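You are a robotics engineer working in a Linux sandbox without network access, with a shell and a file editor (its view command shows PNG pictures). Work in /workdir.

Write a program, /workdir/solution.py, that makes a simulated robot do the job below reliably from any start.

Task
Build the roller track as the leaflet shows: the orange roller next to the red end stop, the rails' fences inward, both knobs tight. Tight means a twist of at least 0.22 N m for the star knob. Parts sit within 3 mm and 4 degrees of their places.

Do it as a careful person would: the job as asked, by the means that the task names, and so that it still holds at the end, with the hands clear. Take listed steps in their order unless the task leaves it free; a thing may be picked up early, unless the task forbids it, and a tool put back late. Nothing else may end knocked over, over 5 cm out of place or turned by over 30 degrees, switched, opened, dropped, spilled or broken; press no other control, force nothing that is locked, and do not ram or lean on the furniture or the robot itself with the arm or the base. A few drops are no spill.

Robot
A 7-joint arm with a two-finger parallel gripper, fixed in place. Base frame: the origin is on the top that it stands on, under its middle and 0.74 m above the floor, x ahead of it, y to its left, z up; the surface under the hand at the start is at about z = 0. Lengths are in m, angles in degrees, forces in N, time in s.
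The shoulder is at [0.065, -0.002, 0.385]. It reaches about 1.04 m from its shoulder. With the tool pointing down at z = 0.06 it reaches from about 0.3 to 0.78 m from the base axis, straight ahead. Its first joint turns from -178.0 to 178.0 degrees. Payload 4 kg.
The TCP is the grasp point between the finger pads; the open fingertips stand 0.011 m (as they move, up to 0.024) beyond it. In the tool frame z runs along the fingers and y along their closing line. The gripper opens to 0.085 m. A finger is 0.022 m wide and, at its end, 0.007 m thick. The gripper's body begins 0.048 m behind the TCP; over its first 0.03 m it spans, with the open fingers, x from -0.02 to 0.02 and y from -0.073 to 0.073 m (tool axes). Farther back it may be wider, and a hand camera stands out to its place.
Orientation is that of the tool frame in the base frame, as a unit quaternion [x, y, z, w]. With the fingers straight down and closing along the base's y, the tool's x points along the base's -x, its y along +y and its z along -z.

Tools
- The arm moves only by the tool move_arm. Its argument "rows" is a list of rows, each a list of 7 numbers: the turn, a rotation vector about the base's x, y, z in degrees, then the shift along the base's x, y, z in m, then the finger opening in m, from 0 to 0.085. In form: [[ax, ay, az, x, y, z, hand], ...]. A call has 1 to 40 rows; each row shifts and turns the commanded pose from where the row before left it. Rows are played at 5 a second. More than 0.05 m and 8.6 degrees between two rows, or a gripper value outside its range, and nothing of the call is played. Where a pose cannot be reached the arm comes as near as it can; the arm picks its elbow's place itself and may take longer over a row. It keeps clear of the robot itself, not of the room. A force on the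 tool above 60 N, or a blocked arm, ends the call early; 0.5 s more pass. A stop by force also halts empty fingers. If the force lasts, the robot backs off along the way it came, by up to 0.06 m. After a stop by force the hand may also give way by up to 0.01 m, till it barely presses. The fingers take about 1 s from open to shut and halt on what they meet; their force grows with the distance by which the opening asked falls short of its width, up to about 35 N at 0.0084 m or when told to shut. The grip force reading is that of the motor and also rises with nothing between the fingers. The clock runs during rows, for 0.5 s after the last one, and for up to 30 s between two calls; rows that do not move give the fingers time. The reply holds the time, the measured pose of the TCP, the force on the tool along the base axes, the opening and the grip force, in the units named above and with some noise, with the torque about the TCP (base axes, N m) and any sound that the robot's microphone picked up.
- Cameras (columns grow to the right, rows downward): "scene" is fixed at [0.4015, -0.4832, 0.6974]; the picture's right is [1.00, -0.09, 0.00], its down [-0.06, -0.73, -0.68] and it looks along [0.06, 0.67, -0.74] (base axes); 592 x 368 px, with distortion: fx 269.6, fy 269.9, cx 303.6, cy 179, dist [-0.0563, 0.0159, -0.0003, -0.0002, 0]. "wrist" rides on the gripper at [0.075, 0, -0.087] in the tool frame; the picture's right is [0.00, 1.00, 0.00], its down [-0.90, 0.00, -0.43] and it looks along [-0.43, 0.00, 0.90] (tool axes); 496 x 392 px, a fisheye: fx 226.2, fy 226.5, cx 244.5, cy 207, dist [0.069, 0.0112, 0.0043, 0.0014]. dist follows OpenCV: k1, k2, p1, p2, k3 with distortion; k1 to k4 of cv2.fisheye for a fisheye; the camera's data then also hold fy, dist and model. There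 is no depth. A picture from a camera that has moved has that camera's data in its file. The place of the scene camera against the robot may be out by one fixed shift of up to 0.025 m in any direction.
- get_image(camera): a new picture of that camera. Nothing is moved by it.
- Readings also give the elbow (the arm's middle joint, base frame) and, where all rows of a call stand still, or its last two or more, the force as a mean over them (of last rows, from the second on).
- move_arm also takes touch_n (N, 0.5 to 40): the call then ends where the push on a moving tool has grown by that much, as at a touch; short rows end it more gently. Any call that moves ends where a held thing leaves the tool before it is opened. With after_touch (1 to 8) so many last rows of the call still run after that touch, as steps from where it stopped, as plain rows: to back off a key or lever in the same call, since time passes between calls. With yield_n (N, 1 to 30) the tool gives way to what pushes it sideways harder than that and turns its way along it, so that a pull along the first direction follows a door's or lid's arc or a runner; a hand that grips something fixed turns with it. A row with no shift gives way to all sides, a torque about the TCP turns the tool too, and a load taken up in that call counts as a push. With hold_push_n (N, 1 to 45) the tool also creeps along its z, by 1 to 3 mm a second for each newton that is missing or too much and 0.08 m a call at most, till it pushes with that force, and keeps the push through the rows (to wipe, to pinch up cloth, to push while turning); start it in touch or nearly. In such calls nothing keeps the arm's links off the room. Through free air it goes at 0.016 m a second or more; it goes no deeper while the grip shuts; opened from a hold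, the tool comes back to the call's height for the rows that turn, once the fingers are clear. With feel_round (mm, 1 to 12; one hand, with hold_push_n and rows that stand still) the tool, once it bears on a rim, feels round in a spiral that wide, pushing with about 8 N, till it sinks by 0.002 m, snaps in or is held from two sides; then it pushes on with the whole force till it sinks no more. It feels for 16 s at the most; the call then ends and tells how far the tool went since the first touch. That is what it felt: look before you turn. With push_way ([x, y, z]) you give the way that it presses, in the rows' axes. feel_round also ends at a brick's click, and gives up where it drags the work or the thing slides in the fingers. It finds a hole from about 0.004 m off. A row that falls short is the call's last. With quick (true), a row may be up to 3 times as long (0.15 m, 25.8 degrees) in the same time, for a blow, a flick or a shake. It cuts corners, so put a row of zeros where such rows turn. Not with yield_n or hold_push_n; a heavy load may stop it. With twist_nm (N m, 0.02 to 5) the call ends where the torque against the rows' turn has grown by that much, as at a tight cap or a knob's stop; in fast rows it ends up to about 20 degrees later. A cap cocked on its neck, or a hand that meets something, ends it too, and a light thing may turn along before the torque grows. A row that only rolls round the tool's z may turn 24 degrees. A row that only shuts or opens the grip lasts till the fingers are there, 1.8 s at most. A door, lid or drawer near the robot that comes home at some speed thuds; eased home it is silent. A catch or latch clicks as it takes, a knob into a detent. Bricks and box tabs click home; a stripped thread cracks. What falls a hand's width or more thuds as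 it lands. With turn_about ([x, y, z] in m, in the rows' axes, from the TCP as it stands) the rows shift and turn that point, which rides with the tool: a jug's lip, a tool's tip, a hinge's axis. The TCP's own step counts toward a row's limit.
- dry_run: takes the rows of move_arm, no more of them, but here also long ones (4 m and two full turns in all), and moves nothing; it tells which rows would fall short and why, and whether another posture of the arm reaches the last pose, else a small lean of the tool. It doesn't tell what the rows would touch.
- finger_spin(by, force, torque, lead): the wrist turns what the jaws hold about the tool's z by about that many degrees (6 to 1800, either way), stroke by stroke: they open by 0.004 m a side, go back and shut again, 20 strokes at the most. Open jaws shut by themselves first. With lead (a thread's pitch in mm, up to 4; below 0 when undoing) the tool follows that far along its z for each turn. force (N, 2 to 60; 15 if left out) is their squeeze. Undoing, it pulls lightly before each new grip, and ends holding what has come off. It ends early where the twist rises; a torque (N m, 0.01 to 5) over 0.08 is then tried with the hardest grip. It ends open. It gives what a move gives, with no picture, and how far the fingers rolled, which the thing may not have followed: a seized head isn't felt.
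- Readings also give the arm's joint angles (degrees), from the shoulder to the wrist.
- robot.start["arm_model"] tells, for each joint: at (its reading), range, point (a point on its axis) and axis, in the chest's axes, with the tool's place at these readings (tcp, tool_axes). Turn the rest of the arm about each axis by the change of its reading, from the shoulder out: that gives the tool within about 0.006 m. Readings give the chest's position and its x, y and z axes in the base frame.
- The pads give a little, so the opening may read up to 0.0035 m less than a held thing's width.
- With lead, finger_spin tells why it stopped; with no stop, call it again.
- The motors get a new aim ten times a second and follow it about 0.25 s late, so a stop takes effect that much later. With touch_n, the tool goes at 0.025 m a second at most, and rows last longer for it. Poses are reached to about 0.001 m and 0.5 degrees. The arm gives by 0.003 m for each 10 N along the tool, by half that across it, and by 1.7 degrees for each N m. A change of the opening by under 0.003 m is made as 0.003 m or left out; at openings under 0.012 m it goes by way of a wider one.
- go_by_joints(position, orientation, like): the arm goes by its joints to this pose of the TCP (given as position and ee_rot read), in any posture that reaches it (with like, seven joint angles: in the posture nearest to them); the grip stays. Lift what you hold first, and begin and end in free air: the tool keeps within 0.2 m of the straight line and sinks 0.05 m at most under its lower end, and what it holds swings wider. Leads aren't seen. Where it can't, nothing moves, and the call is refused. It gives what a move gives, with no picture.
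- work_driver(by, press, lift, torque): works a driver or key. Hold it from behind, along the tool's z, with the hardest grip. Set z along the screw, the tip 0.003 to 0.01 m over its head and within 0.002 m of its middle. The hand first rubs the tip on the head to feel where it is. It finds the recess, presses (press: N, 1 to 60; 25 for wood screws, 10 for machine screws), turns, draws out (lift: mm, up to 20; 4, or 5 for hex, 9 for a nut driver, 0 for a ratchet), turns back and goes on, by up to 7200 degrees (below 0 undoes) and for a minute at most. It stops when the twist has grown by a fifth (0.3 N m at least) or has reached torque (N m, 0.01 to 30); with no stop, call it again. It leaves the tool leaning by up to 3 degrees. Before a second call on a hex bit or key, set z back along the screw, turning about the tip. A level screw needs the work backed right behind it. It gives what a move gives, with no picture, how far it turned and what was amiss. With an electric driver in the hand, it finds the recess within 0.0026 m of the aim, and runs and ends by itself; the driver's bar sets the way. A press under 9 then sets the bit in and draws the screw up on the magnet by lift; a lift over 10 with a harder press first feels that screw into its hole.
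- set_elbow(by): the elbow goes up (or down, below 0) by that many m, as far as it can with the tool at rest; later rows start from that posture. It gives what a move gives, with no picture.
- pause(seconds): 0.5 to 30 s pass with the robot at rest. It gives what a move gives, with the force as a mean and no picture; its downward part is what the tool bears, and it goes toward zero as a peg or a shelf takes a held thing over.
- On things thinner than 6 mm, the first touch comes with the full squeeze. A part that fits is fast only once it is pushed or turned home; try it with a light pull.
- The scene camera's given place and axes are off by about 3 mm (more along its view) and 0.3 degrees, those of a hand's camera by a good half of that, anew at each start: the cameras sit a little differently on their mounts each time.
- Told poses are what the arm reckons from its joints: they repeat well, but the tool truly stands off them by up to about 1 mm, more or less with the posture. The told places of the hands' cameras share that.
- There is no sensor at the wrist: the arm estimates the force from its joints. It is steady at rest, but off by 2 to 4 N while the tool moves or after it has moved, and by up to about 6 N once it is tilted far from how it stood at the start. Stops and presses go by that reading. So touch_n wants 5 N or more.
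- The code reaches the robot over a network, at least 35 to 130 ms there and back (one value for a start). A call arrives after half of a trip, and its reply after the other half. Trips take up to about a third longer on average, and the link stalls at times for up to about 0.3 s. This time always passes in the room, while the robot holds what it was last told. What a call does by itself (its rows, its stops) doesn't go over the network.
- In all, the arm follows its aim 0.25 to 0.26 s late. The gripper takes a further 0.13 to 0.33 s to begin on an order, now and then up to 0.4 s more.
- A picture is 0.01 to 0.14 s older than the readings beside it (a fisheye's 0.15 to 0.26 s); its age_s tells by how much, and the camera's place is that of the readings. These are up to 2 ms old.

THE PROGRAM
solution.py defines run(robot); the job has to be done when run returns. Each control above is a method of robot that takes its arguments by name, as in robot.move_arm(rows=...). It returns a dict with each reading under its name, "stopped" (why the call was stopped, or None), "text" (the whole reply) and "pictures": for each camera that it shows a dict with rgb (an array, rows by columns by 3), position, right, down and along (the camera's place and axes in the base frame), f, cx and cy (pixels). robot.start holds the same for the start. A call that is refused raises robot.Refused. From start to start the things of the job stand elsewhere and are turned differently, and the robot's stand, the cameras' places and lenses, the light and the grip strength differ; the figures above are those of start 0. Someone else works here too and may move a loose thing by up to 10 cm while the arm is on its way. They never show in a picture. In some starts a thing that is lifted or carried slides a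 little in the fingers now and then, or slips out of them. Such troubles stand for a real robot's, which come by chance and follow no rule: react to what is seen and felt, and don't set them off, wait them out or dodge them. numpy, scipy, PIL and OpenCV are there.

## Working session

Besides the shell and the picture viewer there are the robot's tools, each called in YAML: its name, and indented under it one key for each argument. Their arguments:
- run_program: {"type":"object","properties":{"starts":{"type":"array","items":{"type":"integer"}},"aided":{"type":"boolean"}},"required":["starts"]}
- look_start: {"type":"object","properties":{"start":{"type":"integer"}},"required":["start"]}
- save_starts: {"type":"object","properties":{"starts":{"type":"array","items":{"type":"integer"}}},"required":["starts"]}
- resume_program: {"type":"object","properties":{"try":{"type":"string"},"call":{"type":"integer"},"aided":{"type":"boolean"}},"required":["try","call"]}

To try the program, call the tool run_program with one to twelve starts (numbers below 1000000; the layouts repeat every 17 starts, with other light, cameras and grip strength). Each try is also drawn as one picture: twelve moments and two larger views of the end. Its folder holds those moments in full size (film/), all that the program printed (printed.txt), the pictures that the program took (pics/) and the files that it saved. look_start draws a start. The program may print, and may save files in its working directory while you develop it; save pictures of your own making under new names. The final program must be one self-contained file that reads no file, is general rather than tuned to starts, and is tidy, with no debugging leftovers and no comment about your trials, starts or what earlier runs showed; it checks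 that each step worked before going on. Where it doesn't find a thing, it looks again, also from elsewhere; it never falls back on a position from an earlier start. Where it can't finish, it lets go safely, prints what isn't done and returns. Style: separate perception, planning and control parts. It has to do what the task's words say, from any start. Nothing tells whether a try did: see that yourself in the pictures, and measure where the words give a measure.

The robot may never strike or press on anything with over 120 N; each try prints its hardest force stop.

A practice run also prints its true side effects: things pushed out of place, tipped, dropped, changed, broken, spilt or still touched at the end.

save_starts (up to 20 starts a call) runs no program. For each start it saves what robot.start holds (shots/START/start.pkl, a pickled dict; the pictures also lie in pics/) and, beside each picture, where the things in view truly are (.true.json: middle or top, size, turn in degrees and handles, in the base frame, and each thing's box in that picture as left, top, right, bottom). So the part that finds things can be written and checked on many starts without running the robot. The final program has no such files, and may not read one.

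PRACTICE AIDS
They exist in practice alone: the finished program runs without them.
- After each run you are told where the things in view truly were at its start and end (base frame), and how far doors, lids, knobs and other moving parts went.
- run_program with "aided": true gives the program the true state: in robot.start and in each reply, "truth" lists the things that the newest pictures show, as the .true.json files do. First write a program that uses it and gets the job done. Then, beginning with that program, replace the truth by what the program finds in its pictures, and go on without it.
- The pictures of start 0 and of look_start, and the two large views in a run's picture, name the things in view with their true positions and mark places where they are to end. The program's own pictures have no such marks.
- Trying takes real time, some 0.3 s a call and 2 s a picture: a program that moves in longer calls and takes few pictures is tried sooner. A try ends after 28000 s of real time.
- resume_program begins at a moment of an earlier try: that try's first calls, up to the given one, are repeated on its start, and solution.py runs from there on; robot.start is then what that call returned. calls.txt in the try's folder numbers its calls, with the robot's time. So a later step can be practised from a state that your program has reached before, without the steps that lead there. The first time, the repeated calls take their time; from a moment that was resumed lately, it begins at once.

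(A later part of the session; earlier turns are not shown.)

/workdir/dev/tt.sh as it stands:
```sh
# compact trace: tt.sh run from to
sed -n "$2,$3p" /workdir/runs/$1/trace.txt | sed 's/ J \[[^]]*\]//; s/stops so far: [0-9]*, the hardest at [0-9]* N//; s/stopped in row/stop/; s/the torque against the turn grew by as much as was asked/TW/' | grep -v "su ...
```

```bash
cd /workdir && sh dev/tt.sh 017_start225 162 262 250 | grep -v "set_opening\|take.follow\|let_go" | cut -c1-215; grep stock runs/017_start212/trace.txt | cut -c1-420 | sed "s/('leaflet[^)]*), //" | cut -c1-330
```

```text
    fit94 v39 confirm.refit rail s0.86 n216 moved [ 0.77 -2.82  0.49  0.05 -0.03  0.09] at [330.3  90.8  -0.1] -7.8
    fit95 v40 confirm.refit rail s0.92 n174 moved [-0.4   0.15  0.34  0.05 -0.04 -0.22] at [329.9  91.    0.3] -8.0
#155 240.3 take.feel_to 1 ['touch_n'] [0.3269, 0.0697, 0.035] y-7.8 p0.1 r0.2 F [-1.0, -0.1, 1.3] T [0.01, -0.24, 0.03] g 0.022 0.0 miss [-0.2 -0.1 -0.3  0.2  0.2  0.1]
PRINT Setback: the rail slipped out of the fingers
    stock 8.6s [('leaflet', 0.541, 0.349, 0.001, -15), ('rail', 0.331, 0.088, -0.001, -8), ('knob', 0.285, -0.14, -0.0, 9), ('knob', 0.154, -0.096, -0.0, 53), ('frame', 0.331, 0.303, 0.0, -90), ('steel roller', 0.33
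#175 283.5 approach.travel.follow 31  [0.3264, 0.0682, 0.1352] y-8.7 p-0.1 r-0.1 F [-1.9, -0.5, 1.3] T [0.14, -0.23, 0.04] g 0.022 0.1 miss [-1.2  1.   0.8 -0.1 -0.1 -0.3]
    fit110 v46 confirm.refit rail s0.80 n217 moved [ 0.66 -2.93  0.33  0.05 -0.03  0.08] at [330.8  85.2  -0.3] -8.4
    fit111 v47 confirm.refit rail s0.95 n173 moved [-0.23  0.2   0.33  0.05 -0.05 -0.18] at [330.6  85.5   0.1] -8.6
#181 289.0 take.feel_to 1 ['touch_n'] [0.3274, 0.0638, 0.0346] y-8.3 p-0.1 r-0.1 F [-1.7, -0.2, 1.4] T [0.18, -0.26, -0.01] g 0.022 0.0 miss [-0.2 -0.7 -0.5 -0.2 -0.1  0.3]
#184 296.2 aim.travel.follow 20  [0.3668, 0.3023, 0.1305] y-89.8 p-0.4 r-0.1 F [-1.3, -1.3, -1.7] T [0.16, -0.11, 0.07] g 0.0029 21.7 miss [ 0.2 -0.  -0.5 -0.2  0.   0.3]
    fit112 v48 aim.fit_held rail s0.84 n101 moved [-0.44 -0.21 -0.73 -0.2   0.17 -0.05] at [387.3 302.6  95.5] -89.8
    fit113 v48 aim.fit_held rail s0.85 n101 moved [-0.18 -0.08 -1.56  0.13  0.33 -0.  ] at [387.5 302.3  94.6] -89.8
    fit114 v48 aim.locate_frame frame s0.96 n305 moved [ 2.5  -0.31 -0.17  0.13 -0.07 -0.1 ] at [330.4 300.   -0.2] -90.2
#187 299.2 put.lay_rail.follow 3  [0.4122, 0.2992, 0.1126] y-90.3 p-0.4 r-0.2 F [-0.9, -0.7, -2.0] T [0.11, -0.14, -0.06] g 0.0029 21.3 miss [ 0.4 -0.4 -0.5  0.   0.4 -0.1]
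#188 300.0 put.lay_rail.follow 1  [0.4116, 0.3, 0.1023] y-90.3 p-0.3 r0.6 F [-1.3, -0.7, -0.4] T [0.04, -0.1, 0.0] g 0.0029 21.7 miss [-0.2  0.4  0.2  0.1 -0.5 -0.1]
#189 301.7 put.lay_rail.feel_to 1 ['touch_n'] [0.4122, 0.2991, 0.084] y-90.2 p-0.4 r-0.2 F [-2.4, -0.1, -0.1] T [0.28, -0.38, 0.06] g 0.0029 21.2 stop 1: touch miss [ 0.4 -0.5  3.9  0.   0.4  0. ]
#190 304.1 put.lay_rail 9 ['hold_push_n'] [0.4124, 0.2998, 0.0837] y-90.2 p-0.3 r0.3 F [-1.6, -1.3, 5.6] T [-0.01, -0.07, -0.08] g 0.0029 21.3 miss [ 0.2  0.7 -0.3  0.1 -0.6  0. ]
#191 304.8 put.follow 1  [0.4107, 0.2999, 0.1075] y-90.2 p-0.6 r0.0 F [0.3, 0.8, -2.3] T [-0.16, 0.01, 0.0] g 0.0029 20.8 miss [-1.1  0.3 -3.6 -0.2  0.2  0. ]
#192 306.4 aim.travel.follow 5  [0.3674, 0.2987, 0.131] y-90.2 p-0.4 r0.1 F [-1.6, 0.7, 0.4] T [-0.12, -0.23, 0.04] g 0.0029 22.1 miss [ 0.6 -1.  -0.1  0.   0.1  0. ]
    fit115 v49 aim.fit_held rail s0.85 n104 moved [-0.06 -0.   -0.32 -0.06  0.12 -0.02] at [387.8 298.8  95.9] -90.3
    fit116 v49 aim.fit_held rail s0.87 n104 moved [ 0.14  0.05 -0.46  0.09  0.42  0.03] at [387.8 298.7  95.7] -90.2
    fit117 v49 aim.locate_frame frame s0.95 n305 moved [ 0.15 -0.22  0.03  0.12 -0.08 -0.02] at [330.2 299.9   0. ] -90.2
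#195 309.3 put.lay_rail.follow 3  [0.4114, 0.2999, 0.1133] y-90.2 p-0.5 r0.0 F [-0.8, -0.6, -2.4] T [0.05, -0.16, -0.05] g 0.0029 21.8 miss [-0.3  0.5 -0.1  0.1  0.3 -0.1]
#196 310.1 put.lay_rail.follow 1  [0.4114, 0.2994, 0.1028] y-90.2 p-0.7 r0.4 F [-2.2, -0.3, -1.7] T [0.03, -0.25, 0.0] g 0.0029 21.6 miss [-0.3 -0.   0.4 -0.2 -0.1 -0.1]
#197 312.1 put.lay_rail.feel_to 1 ['touch_n'] [0.4124, 0.2997, 0.0838] y-90.2 p-0.6 r0.4 F [-0.7, -1.6, -1.1] T [0.29, -0.03, 0.11] g 0.0029 21.0 stop 1: touch miss [ 0.7  0.3  3.4 -0.  -0.1 -0.1]
#198 314.4 put.lay_rail 9 ['hold_push_n'] [0.4124, 0.2998, 0.0837] y-90.0 p-0.4 r0.6 F [-0.1, 0.0, 7.0] T [-0.04, 0.2, -0.07] g 0.0029 21.3 miss [ 0.   0.1 -0.1  0.2 -0.2  0.2]
#199 315.2 put.follow 1  [0.4113, 0.2985, 0.1079] y-90.0 p-1.0 r0.0 F [-0.9, -1.0, -2.3] T [0.15, -0.05, -0.03] g 0.0029 21.5 miss [-0.4 -0.9 -3.5 -0.4  0.3  0.1]
#200 316.8 aim.travel.follow 5  [0.367, 0.3001, 0.1312] y-89.8 p-0.2 r0.5 F [-1.5, 0.8, -0.3] T [-0.03, -0.3, 0.05] g 0.0029 21.5 miss [ 0.3  0.5 -0.2  0.4 -0.2  0.2]
    fit118 v50 aim.fit_held rail s0.82 n105 moved [ 0.07  0.02 -0.19  0.01  0.11  0.01] at [387.7 300.7  96.3] -90.0
    fit119 v50 aim.fit_held rail s0.81 n103 moved [ 0.21  0.05 -0.12  0.1   0.41  0.04] at [387.8 300.5  96.4] -90.0
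    fit120 v50 aim.locate_frame frame s0.95 n304 moved [-0.32 -0.    0.13  0.12 -0.08 -0.01] at [330.2 300.2   0.1] -90.2
#203 319.8 put.lay_rail.follow 3  [0.4113, 0.2994, 0.1137] y-90.4 p-0.6 r0.2 F [-0.4, -0.7, -1.4] T [0.13, -0.08, 0.07] g 0.0029 21.4 miss [-0.3 -0.2  0.3  0.1 -0.  -0.4]
#204 320.5 put.lay_rail.follow 1  [0.4116, 0.2994, 0.1022] y-89.9 p-1.1 r-0.1 F [-1.2, -1.4, -0.6] T [0.23, -0.16, -0.02] g 0.0029 21.6 miss [-0.  -0.2 -0.2 -0.4  0.3  0.1]
#205 322.3 put.lay_rail.feel_to 1 ['touch_n'] [0.4119, 0.2999, 0.0836] y-89.8 p-0.5 r0.2 F [-1.8, -2.1, 1.0] T [0.16, -0.26, -0.06] g 0.0029 21.5 stop 1: touch miss [0.3 0.2 3.2 0.2 0.  0.2]
#206 324.8 put.lay_rail 9 ['hold_push_n'] [0.4123, 0.3002, 0.0836] y-90.2 p-0.5 r0.2 F [-1.7, -1.0, 5.7] T [0.15, -0.16, -0.22] g 0.0029 21.9 miss [ 0.4  0.3 -0.   0.  -0.  -0.3]
#207 325.5 put.follow 1  [0.4104, 0.299, 0.109] y-90.1 p-1.0 r0.5 F [-3.5, -1.4, -1.5] T [0.22, -0.53, 0.03] g 0.0029 21.6 miss [-1.2 -0.6 -2.4 -0.3 -0.3 -0. ]
PRINT Setback: the left rail does not go into its seat
    stock 9.5s [('leaflet', 0.537, 0.347, -0.001, -15), ('rail', 0.332, 0.088, -0.0, -8), ('knob', 0.285, -0.14, -0.0, 9), ('knob', 0.154, -0.096, 0.0, -4), ('frame', 0.331, 0.303, 0.001, -90), ('steel roller', 0.33
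#227 374.2 approach.travel.follow 31  [0.3295, 0.0676, 0.1335] y-8.1 p-0.1 r-0.4 F [-3.0, 0.1, -0.5] T [-0.01, -0.34, 0.06] g 0.0216 0.1 miss [ 0.4 -0.1 -0.6 -0.4 -0.   0. ]
    fit134 v56 confirm.refit rail s0.86 n214 moved [ 0.63 -2.95  0.35  0.04 -0.04 -0.07] at [332.1  85.1  -0.1] -8.3
    fit135 v57 confirm.refit rail s0.94 n177 moved [-0.41 -0.11  0.32  0.05 -0.04 -0.06] at [331.7  85.    0.2] -8.4
#233 379.7 take.feel_to 1 ['touch_n'] [0.3284, 0.0638, 0.0346] y-8.5 p0.0 r0.1 F [-2.2, -2.2, 0.3] T [0.41, -0.19, 0.0] g 0.0216 0.0 miss [-0.6 -0.3 -0.6  0.   0.  -0.2]
#236 386.9 aim.travel.follow 20  [0.367, 0.3044, 0.1305] y-90.2 p0.4 r0.2 F [-1.1, -1.4, -1.0] T [0.22, -0.09, 0.03] g 0.0029 21.6 miss [ 0.3  1.4 -0.8  0.3 -0.3 -0.1]
    fit136 v58 aim.fit_held rail s0.86 n104 moved [-0.37  0.05  0.41  0.28 -0.02 -0.07] at [388.  304.1  96.7] -90.1
    fit137 v58 aim.fit_held rail s0.83 n103 moved [-0.38 -0.03  1.15  0.18  0.34 -0.05] at [387.9 304.1  97.5] -90.1
    fit138 v58 aim.locate_frame frame s0.95 n300 moved [ 2.39 -0.34  0.07  0.09 -0.06 -0.09] at [330.5 300.4   0.1] -90.2
#239 389.7 put.lay_rail.follow 3  [0.4123, 0.2995, 0.1121] y-90.3 p-0.1 r-0.4 F [-2.1, -0.2, -2.6] T [0.12, -0.15, 0.06] g 0.0029 21.4 miss [ 0.5 -0.8  0.1 -0.1  0.1 -0.1]
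#240 390.4 put.lay_rail.follow 1  [0.4118, 0.3007, 0.1011] y-90.3 p-0.1 r-0.4 F [-1.6, 0.3, -2.3] T [-0.05, -0.16, 0.02] g 0.0029 22.0 miss [-0.   0.4  0.1 -0.1  0.1 -0.1]
#241 391.9 put.lay_rail.feel_to 1 ['touch_n'] [0.4117, 0.3005, 0.0809] y-90.2 p-0.1 r-0.2 F [-1.2, -0.2, 3.3] T [0.02, -0.09, 0.16] g 0.0029 21.7 miss [-0.1  0.2  1.9 -0.1 -0.1  0. ]
#243 394.6 release.follow 1  [0.411, 0.301, 0.121] y-90.3 p-0.0 r-0.2 F [-1.4, 0.5, 0.6] T [-0.08, -0.18, -0.06] g 0.014 0.0 miss [-0.4  0.5  0.2  0.1 -0.2 -0.2]
#244 396.0 check_seated.follow 1  [0.4118, 0.3008, 0.1355] y-90.2 p-0.2 r-0.3 F [-1.4, 0.2, -0.5] T [0.1, -0.21, -0.07] g 0.0848 0.3 miss [ 0.8 -0.2 -0.5 -0.2  0.2  0.2]
    fit139 v59 inspect.locate_frame frame s0.92 n228 moved [ 0.1   0.45  0.18  0.02  0.04 -0.21] at [330.9 300.3   0.2] -90.4
    fit140 v59 check_seated.inspect rail s0.69 n217 moved [-0.49  0.5  -0.69  0.39 -0.45 -0.28] at [432.9 300.8  46.3] -90.4
#247 403.6 approach.travel.follow 24  [0.2065, -0.0994, 0.1405] y-3.9 p27.0 r0.1 F [-0.7, 0.5, 0.4] T [-0.01, -0.18, 0.01] g 0.05 0.0 miss [-0.4 -0.1 -0.1  0.2  0.  -0. ]
    stock 12.8s [('orange roller', 0.331, 0.682, 0.02, 0), ('rail', 0.333, 0.101, -0.0, -5), ('rail', 0.295, -0.029, -0.0, 3), ('knob', 0.394, -0.116, -0.0, -22), ('knob', 0.257, -0.192, -0.0, 32), ('steel roller', 0.33, 0.626, 0.019, 0), ('steel roller', 0.332, 0.739, 0.017, 179), ('steel roller', 0.33, 0.514, 0.019, 0), ('stee
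    stock 12.4s [('orange roller', 0.331, 0.682, 0.02, 0), ('rail', 0.335, 0.1, -0.0, -5), ('rail', 0.295, -0.029, -0.0, 3), ('knob', 0.394, -0.116, -0.0, -21), ('knob', 0.257, -0.192, -0.0, 32), ('steel roller', 0.332, 0.739, 0.018, 0), ('frame', 0.331, 0.301, -0.001, -90), ('steel roller', 0.332, 0.421, 0.037, 0), ('steel roll
    stock 12.2s [('orange roller', 0.332, 0.68, 0.021, 180), ('rail', 0.335, 0.101, -0.0, -5), ('rail', 0.295, -0.028, -0.0, 3), ('knob', 0.394, -0.116, -0.0, -22), ('knob', 0.257, -0.192, -0.0, 33), ('steel roller', 0.332, 0.739, 0.018, 179), ('frame', 0.331, 0.301, -0.001, -90), ('steel roller', 0.331, 0.421, 0.037, 0), ('stee
    stock 12.8s [('orange roller', 0.331, 0.682, 0.019, 0), ('rail', 0.333, 0.101, -0.0, -5), ('rail', 0.295, -0.028, -0.0, 3), ('knob', 0.394, -0.116, -0.0, 37), ('knob', 0.257, -0.192, -0.0, 32), ('steel roller', 0.332, 0.738, 0.018, 179), ('frame', 0.331, 0.301, -0.001, -90), ('steel roller', 0.331, 0.421, 0.037, 0), ('steel 
    stock 12.2s [('orange roller', 0.331, 0.682, 0.02, 0), ('rail', 0.333, 0.101, -0.0, -5), ('rail', 0.296, -0.028, -0.0, 3), ('knob', 0.394, -0.116, -0.0, 36), ('knob', 0.257, -0.192, -0.0, 31), ('steel roller', 0.332, 0.74, 0.017, -1), ('frame', 0.331, 0.301, -0.001, -90), ('steel roller', 0.331, 0.421, 0.037, 0), ('steel rol
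    stock 12.2s [('orange roller', 0.331, 0.682, 0.02, 180), ('rail', 0.335, 0.101, -0.0, -5), ('rail', 0.314, 0.103, -0.0, -5), ('knob', 0.394, -0.116, -0.0, -22), ('knob', 0.257, -0.192, -0.0, 32), ('steel roller', 0.332, 0.739, 0.018, 179), ('frame', 0.331, 0.301, -0.001, -90), ('steel roller', 0.331, 0.421, 0.037, 0), ('stee
    stock 8.4s [('rail', 0.335, 0.101, -0.0, -5), ('rail', 0.295, -0.028, -0.0, 3), ('knob', 0.394, -0.116, -0.0, -22), ('knob', 0.257, -0.192, -0.0, 32), ('frame', 0.331, 0.301, -0.001, -90), ('steel roller', 0.331, 0.421, 0.037, 0), ('steel roller', 0.331, 0.365, 0.037, 0), ('steel roller', 0.331, 0.253, 0.037, 0), ('steel rol
```

```bash
cd /workdir && ls && cat src/1_models.py
```

```text
__pycache__
dev
m1.png
m2.png
m3.png
m4.png
old
pics
runs
shots
solution.py
src
start0
"""Builds the roller track: rollers into the frame, rails onto their pins, knobs screwed tight.

Parts of this file: models, perception, planning, control, and the job that ties them together.
Lengths are in m and angles in degrees; a pose is a 4 x 4 matrix.
"""
import copy
import itertools
from collections import Counter, namedtuple
from contextlib import suppress
from functools import lru_cache

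import cv2
import numpy as np
from scipy import ndimage
from scipy.spatial.transform import Rotation

# ======================================================================================
# Models: poses, solids, and the shapes of the parts and of the hand
# ======================================================================================

UP = np.array([0.0, 0.0, 1.0])


def pose(x=0.0, y=0.0, z=0.0, yaw=0.0, pitch=0.0, roll=0.0):
    """A pose that is turned by yaw about z, then by roll about its x, then by pitch about its y."""
    result = np.eye(4)
    result[:3, :3] = Rotation.from_euler("ZXY", [yaw, roll, pitch], degrees=True).as_matrix()
    result[:3, 3] = x, y, z
    return result


def inverse(place):
    result = np.eye(4)
    result[:3, :3] = place[:3, :3].T
    result[:3, 3] = -place[:3, :3].T @ place[:3, 3]
    return result


def transform(place, points):
    return np.asarray(points) @ place[:3, :3].T + place[:3, 3]


def shifted(place, shift):
    result = place.copy()
    result[:3, 3] += shift
    return result


def turned(place, centre, angle, axis=UP):
    """The pose after a turn about the axis through centre."""
    return nudged(np.eye(4), np.r_[centre, angle * axis]) @ shifted(place, -centre)


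def nudged(place, step):
    """The pose after a shift and a turn (a rotation vector), both in its own axes."""
    change = np.eye(4)
    change[:3, :3] = Rotation.from_rotvec(step[3:], degrees=True).as_matrix()
    change[:3, 3] = step[:3]
    return place @ change


def offset(start, end):
    """The step for which nudged(start, step) is end."""
    change = inverse(start) @ end
    return np.r_[change[:3, 3], Rotation.from_matrix(change[:3, :3]).as_rotvec(degrees=True)]


def heading(place):
    return np.degrees(np.arctan2(place[1, 0], place[0, 0]))


def levelled(place):
    return pose(*place[:3, 3], heading(place))


def wrap(angle, period=360.0):
    return (angle + period / 2) % period - period / 2


def unit(vectors):
    return vectors / (np.linalg.norm(vectors, axis=-1, keepdims=True) + 1e-12)


def spread(half, spacing):
    """The middles of the even steps, none longer than spacing, from -half to half."""
    count = max(1, int(np.ceil(2 * half / spacing - 0.05)))
    return (2 * np.arange(count) + 1 - count) * half / count


def beyond(excesses):
    """The distance from a solid (below 0: inside), given how far points are past its faces in each direction."""
    return np.sqrt(sum(np.maximum(excess, 0) ** 2 for excess in excesses)) + np.minimum(np.max(excesses, axis=0), 0)


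class Box:
    """A block. traced tells which of its edges perception follows: "all", "top" or None."""

    def __init__(self, x, y, z, material, side=None, traced=None, place=None):
        low, high = np.sort([x, y, z], axis=1).T
        self.half = (high - low) / 2
        self.place = (np.eye(4) if place is None else place) @ pose(*(low + high) / 2)
        self.material, self.side, self.traced = material, side or material, traced

    def hit(self, eye, rays):
        """How far each ray goes till it enters (inf: it misses), and whether it enters by the top."""
        rays = np.where(np.abs(rays) < 1e-9, 1e-9, rays)
        near = (-np.sign(rays) * self.half - eye) / rays
        far = (np.sign(rays) * self.half - eye) / rays
        enter = near.max(axis=1)
        depth = np.where((enter <= far.min(axis=1)) & (enter > 0), enter, np.inf)
        return depth, (near[:, 2] == enter) & (rays[:, 2] < 0)

    def distance(self, points):
        return beyond([np.abs(points[:, axis]) - self.half[axis] for axis in range(3)])

    def edges(self, eye, spacing):
        """Points on the traced edges, and the edges' directions there."""
        points, directions = [], []
        for axis, first, second in itertools.product(range(3), (-1, 1), (-1, 1)):
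            corner = np.insert([first, second], axis, 0) * self.half
            if self.traced == "all" or corner[2] > 0:
                direction = np.eye(3)[axis]
                points.append(corner + np.outer(spread(self.half[axis], spacing), direction))
                directions.append(np.tile(direction, (len(points[-1]), 1)))
        return np.vstack(points), np.vstack(directions)

    def shell(self, spacing):
        """Points all over the surface."""
        grid = np.meshgrid(*[np.linspace(-h, h, int(np.ceil(2 * h / spacing)) + 1) for h in self.half])
        points = np.stack(grid, axis=-1).reshape(-1, 3)
        return points[(np.abs(points) > self.half - 1e-9).any(axis=1)]


class Rod:
    """A cylinder along the z of its place."""

    def __init__(self, radius, z, material, traced=None, place=None):
        self.radius, self.half = radius, abs(z[1] - z[0]) / 2
        self.place = (np.eye(4) if place is None else place) @ pose(z=(z[0] + z[1]) / 2)
        self.material, self.side, self.traced = material, material, traced

    def rim(self, angles):
        return self.radius * np.stack([np.cos(angles), np.sin(angles), 0 * angles], axis=-1)

    def crossing(self, eye, rays):
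        """Where each ray enters and leaves the cylinder, and whether it enters by an end."""
        along = np.where(np.abs(rays[:, 2]) < 1e-9, 1e-9, rays[:, 2])
        near, far = (-np.sign(along) * self.half - eye[2]) / along, (np.sign(along) * self.half - eye[2]) / along
        square = (rays[:, :2] ** 2).sum(axis=1) + 1e-12
        middle = -(rays[:, :2] @ eye[:2]) / square
        chord = middle ** 2 - (eye[:2] @ eye[:2] - self.radius ** 2) / square
        root = np.sqrt(np.maximum(chord, 0))
        enter, leave = np.maximum(near, middle - root), np.minimum(far, middle + root)
        return np.where((chord > 0) & (enter <= leave) & (enter > 0), enter, np.inf), leave, near == enter

    def hit(self, eye, rays):
        enter, _, by_end = self.crossing(eye, rays)
        return enter, by_end

    def distance(self, points):
        return beyond([np.hypot(points[:, 0], points[:, 1]) - self.radius, np.abs(points[:, 2]) - self.half])

    def grazed(self, eye):
        """The angles round the rim at which sight lines graze the mantle."""
        away = np.hypot(eye[0], eye[1])
        if away <= self.radius:
            return np.zeros(0)
        return np.arctan2(eye[1], eye[0]) + np.array([-1, 1]) * np.arccos(self.radius / away)

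    def edges(self, eye, spacing):
        count = max(12, int(4 * np.pi * self.radius / spacing))
        angles = np.linspace(0, 2 * np.pi, count, endpoint=False)
        rim, tangent = self.rim(angles), unit(self.rim(angles + 1e-3) - self.rim(angles - 1e-3))
        points, directions = [rim + self.half * UP], [tangent]
        if self.traced == "all":
            lines = (self.rim(self.grazed(eye))[:, None] + np.outer(spread(self.half, spacing), UP)).reshape(-1, 3)
            points += [rim - self.half * UP, lines]
            directions += [tangent, np.tile(UP, (len(lines), 1))]
        return np.vstack(points), np.vstack(directions)

    def shell(self, spacing):
        angles = np.linspace(0, 2 * np.pi, max(12, int(2 * np.pi * self.radius / spacing)), endpoint=False)
        levels = np.linspace(-self.half, self.half, int(np.ceil(2 * self.half / spacing)) + 1)
        return (self.rim(angles)[:, None] + np.outer(levels, UP)).reshape(-1, 3)


class Hole(Rod):
    """A hole through a plate: it shows where a sight line passes both of its ends."""

    def hit(self, eye, rays):
        enter, leave, by_end = self.crossing(eye, rays)
        return np.where(by_end & (np.abs(eye[2] + leave * rays[:, 2]) > self.half - 1e-6), enter, np.inf), by_end

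    def edges(self, eye, spacing):
        points, directions = super().edges(eye, spacing)
        to_near_end = (np.sign(eye[2]) * self.half - points[:, 2]) / (eye[2] - points[:, 2])
        return points + (eye - points) * to_near_end[:, None], directions


class Star(Rod):
    """The knob's head: a prism with six lobes, one of them along x."""

    def reach(self, angles):
        return self.radius - KNOB_NOTCH * (0.5 - 0.5 * np.cos(6 * angles)) ** 0.75

    def rim(self, angles):
        return self.reach(angles)[..., None] * np.stack([np.cos(angles), np.sin(angles), 0 * angles], axis=-1)

    def hit(self, eye, rays):
        enter, leave, by_end = self.crossing(eye, rays)
        near = np.isfinite(enter)
        depths = enter[near, None] + (leave - enter)[near, None] * np.linspace(0, 1, 16)
        x, y = (eye[i] + depths * rays[near, i, None] for i in (0, 1))
        enter[near] = np.where(np.hypot(x, y) <= self.reach(np.arctan2(y, x)), depths, np.inf).min(axis=1)
        return enter, by_end

    def grazed(self, eye):
        angles = np.radians(np.arange(360.0))
        rim = self.rim(angles)
        facing = np.cross(self.rim(angles + 1e-3) - rim, eye - rim)[:, 2] > 0
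        return angles[facing != np.roll(facing, 1)]


class Body:
    """A rigid thing: its kind, its solids and its pose in the base frame."""

    def __init__(self, kind, solids, spacing=0.004):
        self.kind, self.solids, self.spacing, self.pose = kind, solids, spacing, np.eye(4)
        points = self.shell(0.1)
        self.bounds = Box(*zip(points.min(axis=0) - 0.002, points.max(axis=0) + 0.002), None)

    def at(self, place):
        moved = copy.copy(self)
        moved.pose = place
        return moved

    @property
    def position(self):
        return self.pose[:3, 3]

    def distance(self, points):
        """How far each point is from the body (below 0: inside); farther points get a lower bound."""
        local = transform(inverse(self.pose), points)
        result = self.bounds.distance(local - self.bounds.place[:3, 3])
        near = result < 0.035
        if near.any():
            local = local[near]
            result[near] = np.min([solid.distance(transform(inverse(solid.place), local)) for solid in self.solids], axis=0)
        return result

    def edges(self, eye):
        """Points on the traced edges as seen from eye, and the edges' directions, in the body's frame."""
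        points, directions = [], []
        for solid in self.solids:
            if solid.traced:
                on_edge, along = solid.edges(transform(inverse(self.pose @ solid.place), eye), self.spacing)
                points.append(transform(solid.place, on_edge))
                directions.append(along @ solid.place[:3, :3].T)
        return np.vstack(points), np.vstack(directions)

    def shell(self, spacing):
        """Points all over the surface, in the body's frame."""
        return np.vstack([transform(solid.place, solid.shell(spacing)) for solid in self.solids])


# The frame's origin is on the bench under its middle; its x points to the red end stop.
BEAM_TOP = 0.046
SLOTS = (-0.120, -0.064, -0.008, 0.048, 0.104)
AXLE_HEIGHT = 0.038
STUD_LINE = 0.102
STUD_TOP = 0.0625
PIN_SPAN = 0.110

# A roller's origin is its middle, and its x is its axis.
ROLLER_RADIUS = 0.015
RACK_TOP = 0.004

# A rail's origin is on its underside at the middle hole; its x runs along it, and its fence is on the -y side.
RAIL_PLATE = 0.003
FENCE_LINE = -0.021
FENCE_TOP = 0.025

# A knob's origin is in the middle of its underside.
KNOB_TOP = 0.038
KNOB_NOTCH = 0.004
KNOB_WIDTH = 0.0325
THREAD_PITCH = 0.00125
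THREAD_LENGTH = 0.0075


def make_frame():
    solids = [Box((0.147, 0.150), (-0.0787, 0.0787), (0.016, 0.0782), "red", traced="all"),
              Box((0.137, 0.150), (-0.079, 0.079), (0.016, 0.020), "red"),
              Box((0.110, 0.140), (-0.094, 0.094), (0, 0.016), "bright", "wood", "top"),
              Box((-0.140, -0.110), (-0.094, 0.094), (0, 0.016), "bright", "wood")]
    borders = [-0.1485] + [slot + sign * 0.0064 for slot in SLOTS for sign in (-1, 1)] + [0.1485]
    for sign in (-1, 1):
        strip = (sign * 0.080, sign * 0.094)
        solids += [Box((-0.150, 0.150), (sign * 0.094, sign * 0.1178), (0, BEAM_TOP), "bright", "wood", "top"),
                   Box((borders[0], borders[-1]), strip, (0.018, 0.034), "black"),
                   Rod(0.004, (BEAM_TOP, STUD_TOP), "steel", place=pose(y=sign * STUD_LINE))]
        solids += [Box(borders[i:i + 2], strip, (0.034, BEAM_TOP), "dark", "black", "top") for i in range(0, 12, 2)]
        solids += [Rod(0.0025, (BEAM_TOP, 0.053), "steel", place=pose(x, sign * STUD_LINE)) for x in (-PIN_SPAN, PIN_SPAN)]
    return Body("frame", solids, 0.005)


def make_track(parts):
    """The frame with parts that are posed in its axes. A rail's outline is followed in place of the beam under it."""
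    covered = [np.sign(part.position[1]) for part in parts if part.kind == "rail"]
    solids = []
    for body in [FRAME] + parts:
        for solid in map(copy.copy, body.solids):
            solid.place = body.pose @ solid.place
            if body is FRAME:
                followed = np.sign(solid.place[1, 3]) not in covered
            else:
                followed = solid.material == "yellow"
            solid.traced = solid.traced if followed else None
            solids.append(solid)
    return Body("frame", solids, FRAME.spacing)


def make_roller(material):
    along = pose(pitch=90)
    solids = [Rod(ROLLER_RADIUS, (-0.075, 0.075), material, "all", along)]
    for sign in (-1, 1):
        solids += [Rod(0.0146, (sign * 0.075, sign * 0.0779), "dark", "all", along),
                   Rod(0.004, (sign * 0.0779, sign * 0.091), "steel", "all", along)]
    return Body(material + " roller", solids)


def make_rack():
    """The piece of the dark rack under and beside one roller, in that roller's frame."""
    return Body("rack", [Box((-0.057, 0.057), (-0.07, 0.07), (-ROLLER_RADIUS - RACK_TOP, -ROLLER_RADIUS), "unknown")])


def make_rail():
    solids = [Box((-0.14, 0.14), (-0.0225, 0.015), (0, RAIL_PLATE), "yellow", traced="all"),
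              Box((-0.14, 0.14), (-0.0225, -0.0196), (0, FENCE_TOP), "yellow", traced="all")]
    solids += [Hole(radius, (-1e-5, RAIL_PLATE + 1e-5), "hole", "all", pose(x))
               for x, radius in ((-PIN_SPAN, 0.003), (0, 0.0045), (PIN_SPAN, 0.003))]
    return Body("rail", solids)


def make_knob():
    return Body("knob", [Star(0.0187, (0.0258, KNOB_TOP), "dark", "all"),
                         Rod(0.0088, (0.002, 0.0258), "dark", "all"),
                         Rod(0.012, (0, 0.002), "steel")], 0.003)


def make_leaflet():
    """Its origin is under the middle of the board's lower edge, and the board leans back toward x."""
    board = Box((0, 0.004), (-0.21, 0.21), (0, 0.297), "bright", traced="all", place=pose(z=0.007, pitch=30))
    return Body("leaflet", [board, Box((0.02, 0.19), (-0.2, 0.2), (0, 0.005), "wood")], 0.01)


def make_stand():
    """The robot's own stand and lowest links."""
    return Body("stand", [Box((-0.09, 0.12), (-0.13, 0.215), (0.067, 0.1), "dark"),
                          Rod(0.1, (0, 0.067), "dark"),
                          Rod(0.05, (0.1, 0.44), "bright", place=pose(0.06)),
                          Rod(0.03, (0.1, 1.0), "dark", place=pose(-0.06, 0.17))])


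WIDE_OPEN = 0.085


def fingertip(opening):
    """How far the fingertips stand beyond the TCP; they swing on links 0.0575 long."""
    return np.sqrt(0.0575 ** 2 - (opening / 2 - 0.0057) ** 2) - 0.033


def link(start, end, half_width, half_thickness):
    """A bar of the hand between two points given as (y, z) in the tool frame."""
    dy, dz = np.subtract(end, start)
    return Box((-half_width, half_width), (-half_thickness, half_thickness),
               (-0.7 * half_thickness, np.hypot(dy, dz) + 0.7 * half_thickness), "unknown",
               place=pose(0, *start, roll=np.degrees(np.arctan2(-dy, dz))))


@lru_cache(maxsize=64)
def make_hand(opening):
    """The gripper with its cameras and the wrist, in the tool frame."""
    pad, tip = opening / 2, fingertip(opening)
    solids = [Box((-0.02, 0.02), (-0.038, 0.038), (-0.078, -0.052), "unknown"),
              Rod(0.038, (-0.15, -0.075), "unknown"),
              Rod(0.045, (-0.33, -0.15), "unknown"),
              Box((-0.015, 0.015), (-0.015, 0.015), (-0.032, -0.001), "unknown", place=pose(0.075, 0, -0.087, pitch=-25.5)),
              Box((0.03, 0.085), (-0.047, 0.047), (-0.19, -0.13), "unknown"),
              Box((-0.058, -0.035), (-0.022, 0.022), (-0.135, -0.085), "unknown")]
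    for sign in (-1, 1):
        knuckle, elbow = (sign * (pad + 0.0075), tip - 0.0445), (sign * (pad + 0.0255), tip - 0.051)
        solids += [Box((-0.011, 0.011), (sign * pad, sign * (pad + 0.007)), (tip - 0.0375, tip), "unknown"),
                   link((sign * (pad + 0.007), tip - 0.019), (sign * (pad + 0.013), tip - 0.044), 0.008, 0.005),
                   link(knuckle, elbow, 0.008, 0.0065),
                   link(knuckle, (sign * 0.0132, -0.0775), 0.0195, 0.006),
                   link(elbow, (sign * (0.055 + 0.17 * pad), -0.065 - 0.5 * pad), 0.0135, 0.006)]
    return Body("hand", solids)


class Pad(Box):
    """A finger's pad. Only its edges at the tip and its inner rear edge stand out against the bench."""

    def edges(self, eye, spacing):
        points, directions = super().edges(eye, spacing)
        inner = points[:, 1] * self.place[1, 3] < 0
        rear = inner & (points[:, 0] < 0) & (directions[:, 2] > 0)
        square = (np.abs(points[:, 0]) < self.half[0] - 0.003) | (points[:, 2] < self.half[2] - 0.003) | (directions[:, 1] > 0)
        keep = ((points[:, 2] == self.half[2]) | rear) & square
        return points[keep], directions[keep]


def make_fingers(opening):
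    """The two finger pads alone, for finding where the hand camera truly sits."""
    pad, tip = opening / 2, fingertip(opening) - 0.0007
    return Body("fingers", [Pad((-0.0101, 0.0093), (sign * pad, sign * (pad + 0.007)), (tip - 0.0375, tip), "dark", traced="all")
                            for sign in (-1, 1)], 0.001)


FRAME, RAIL, KNOB, LEAFLET, STAND = make_frame(), make_rail(), make_knob(), make_leaflet(), make_stand()
STEEL_ROLLER, ORANGE_ROLLER, RACK = make_roller("steel"), make_roller("orange"), make_rack()
```

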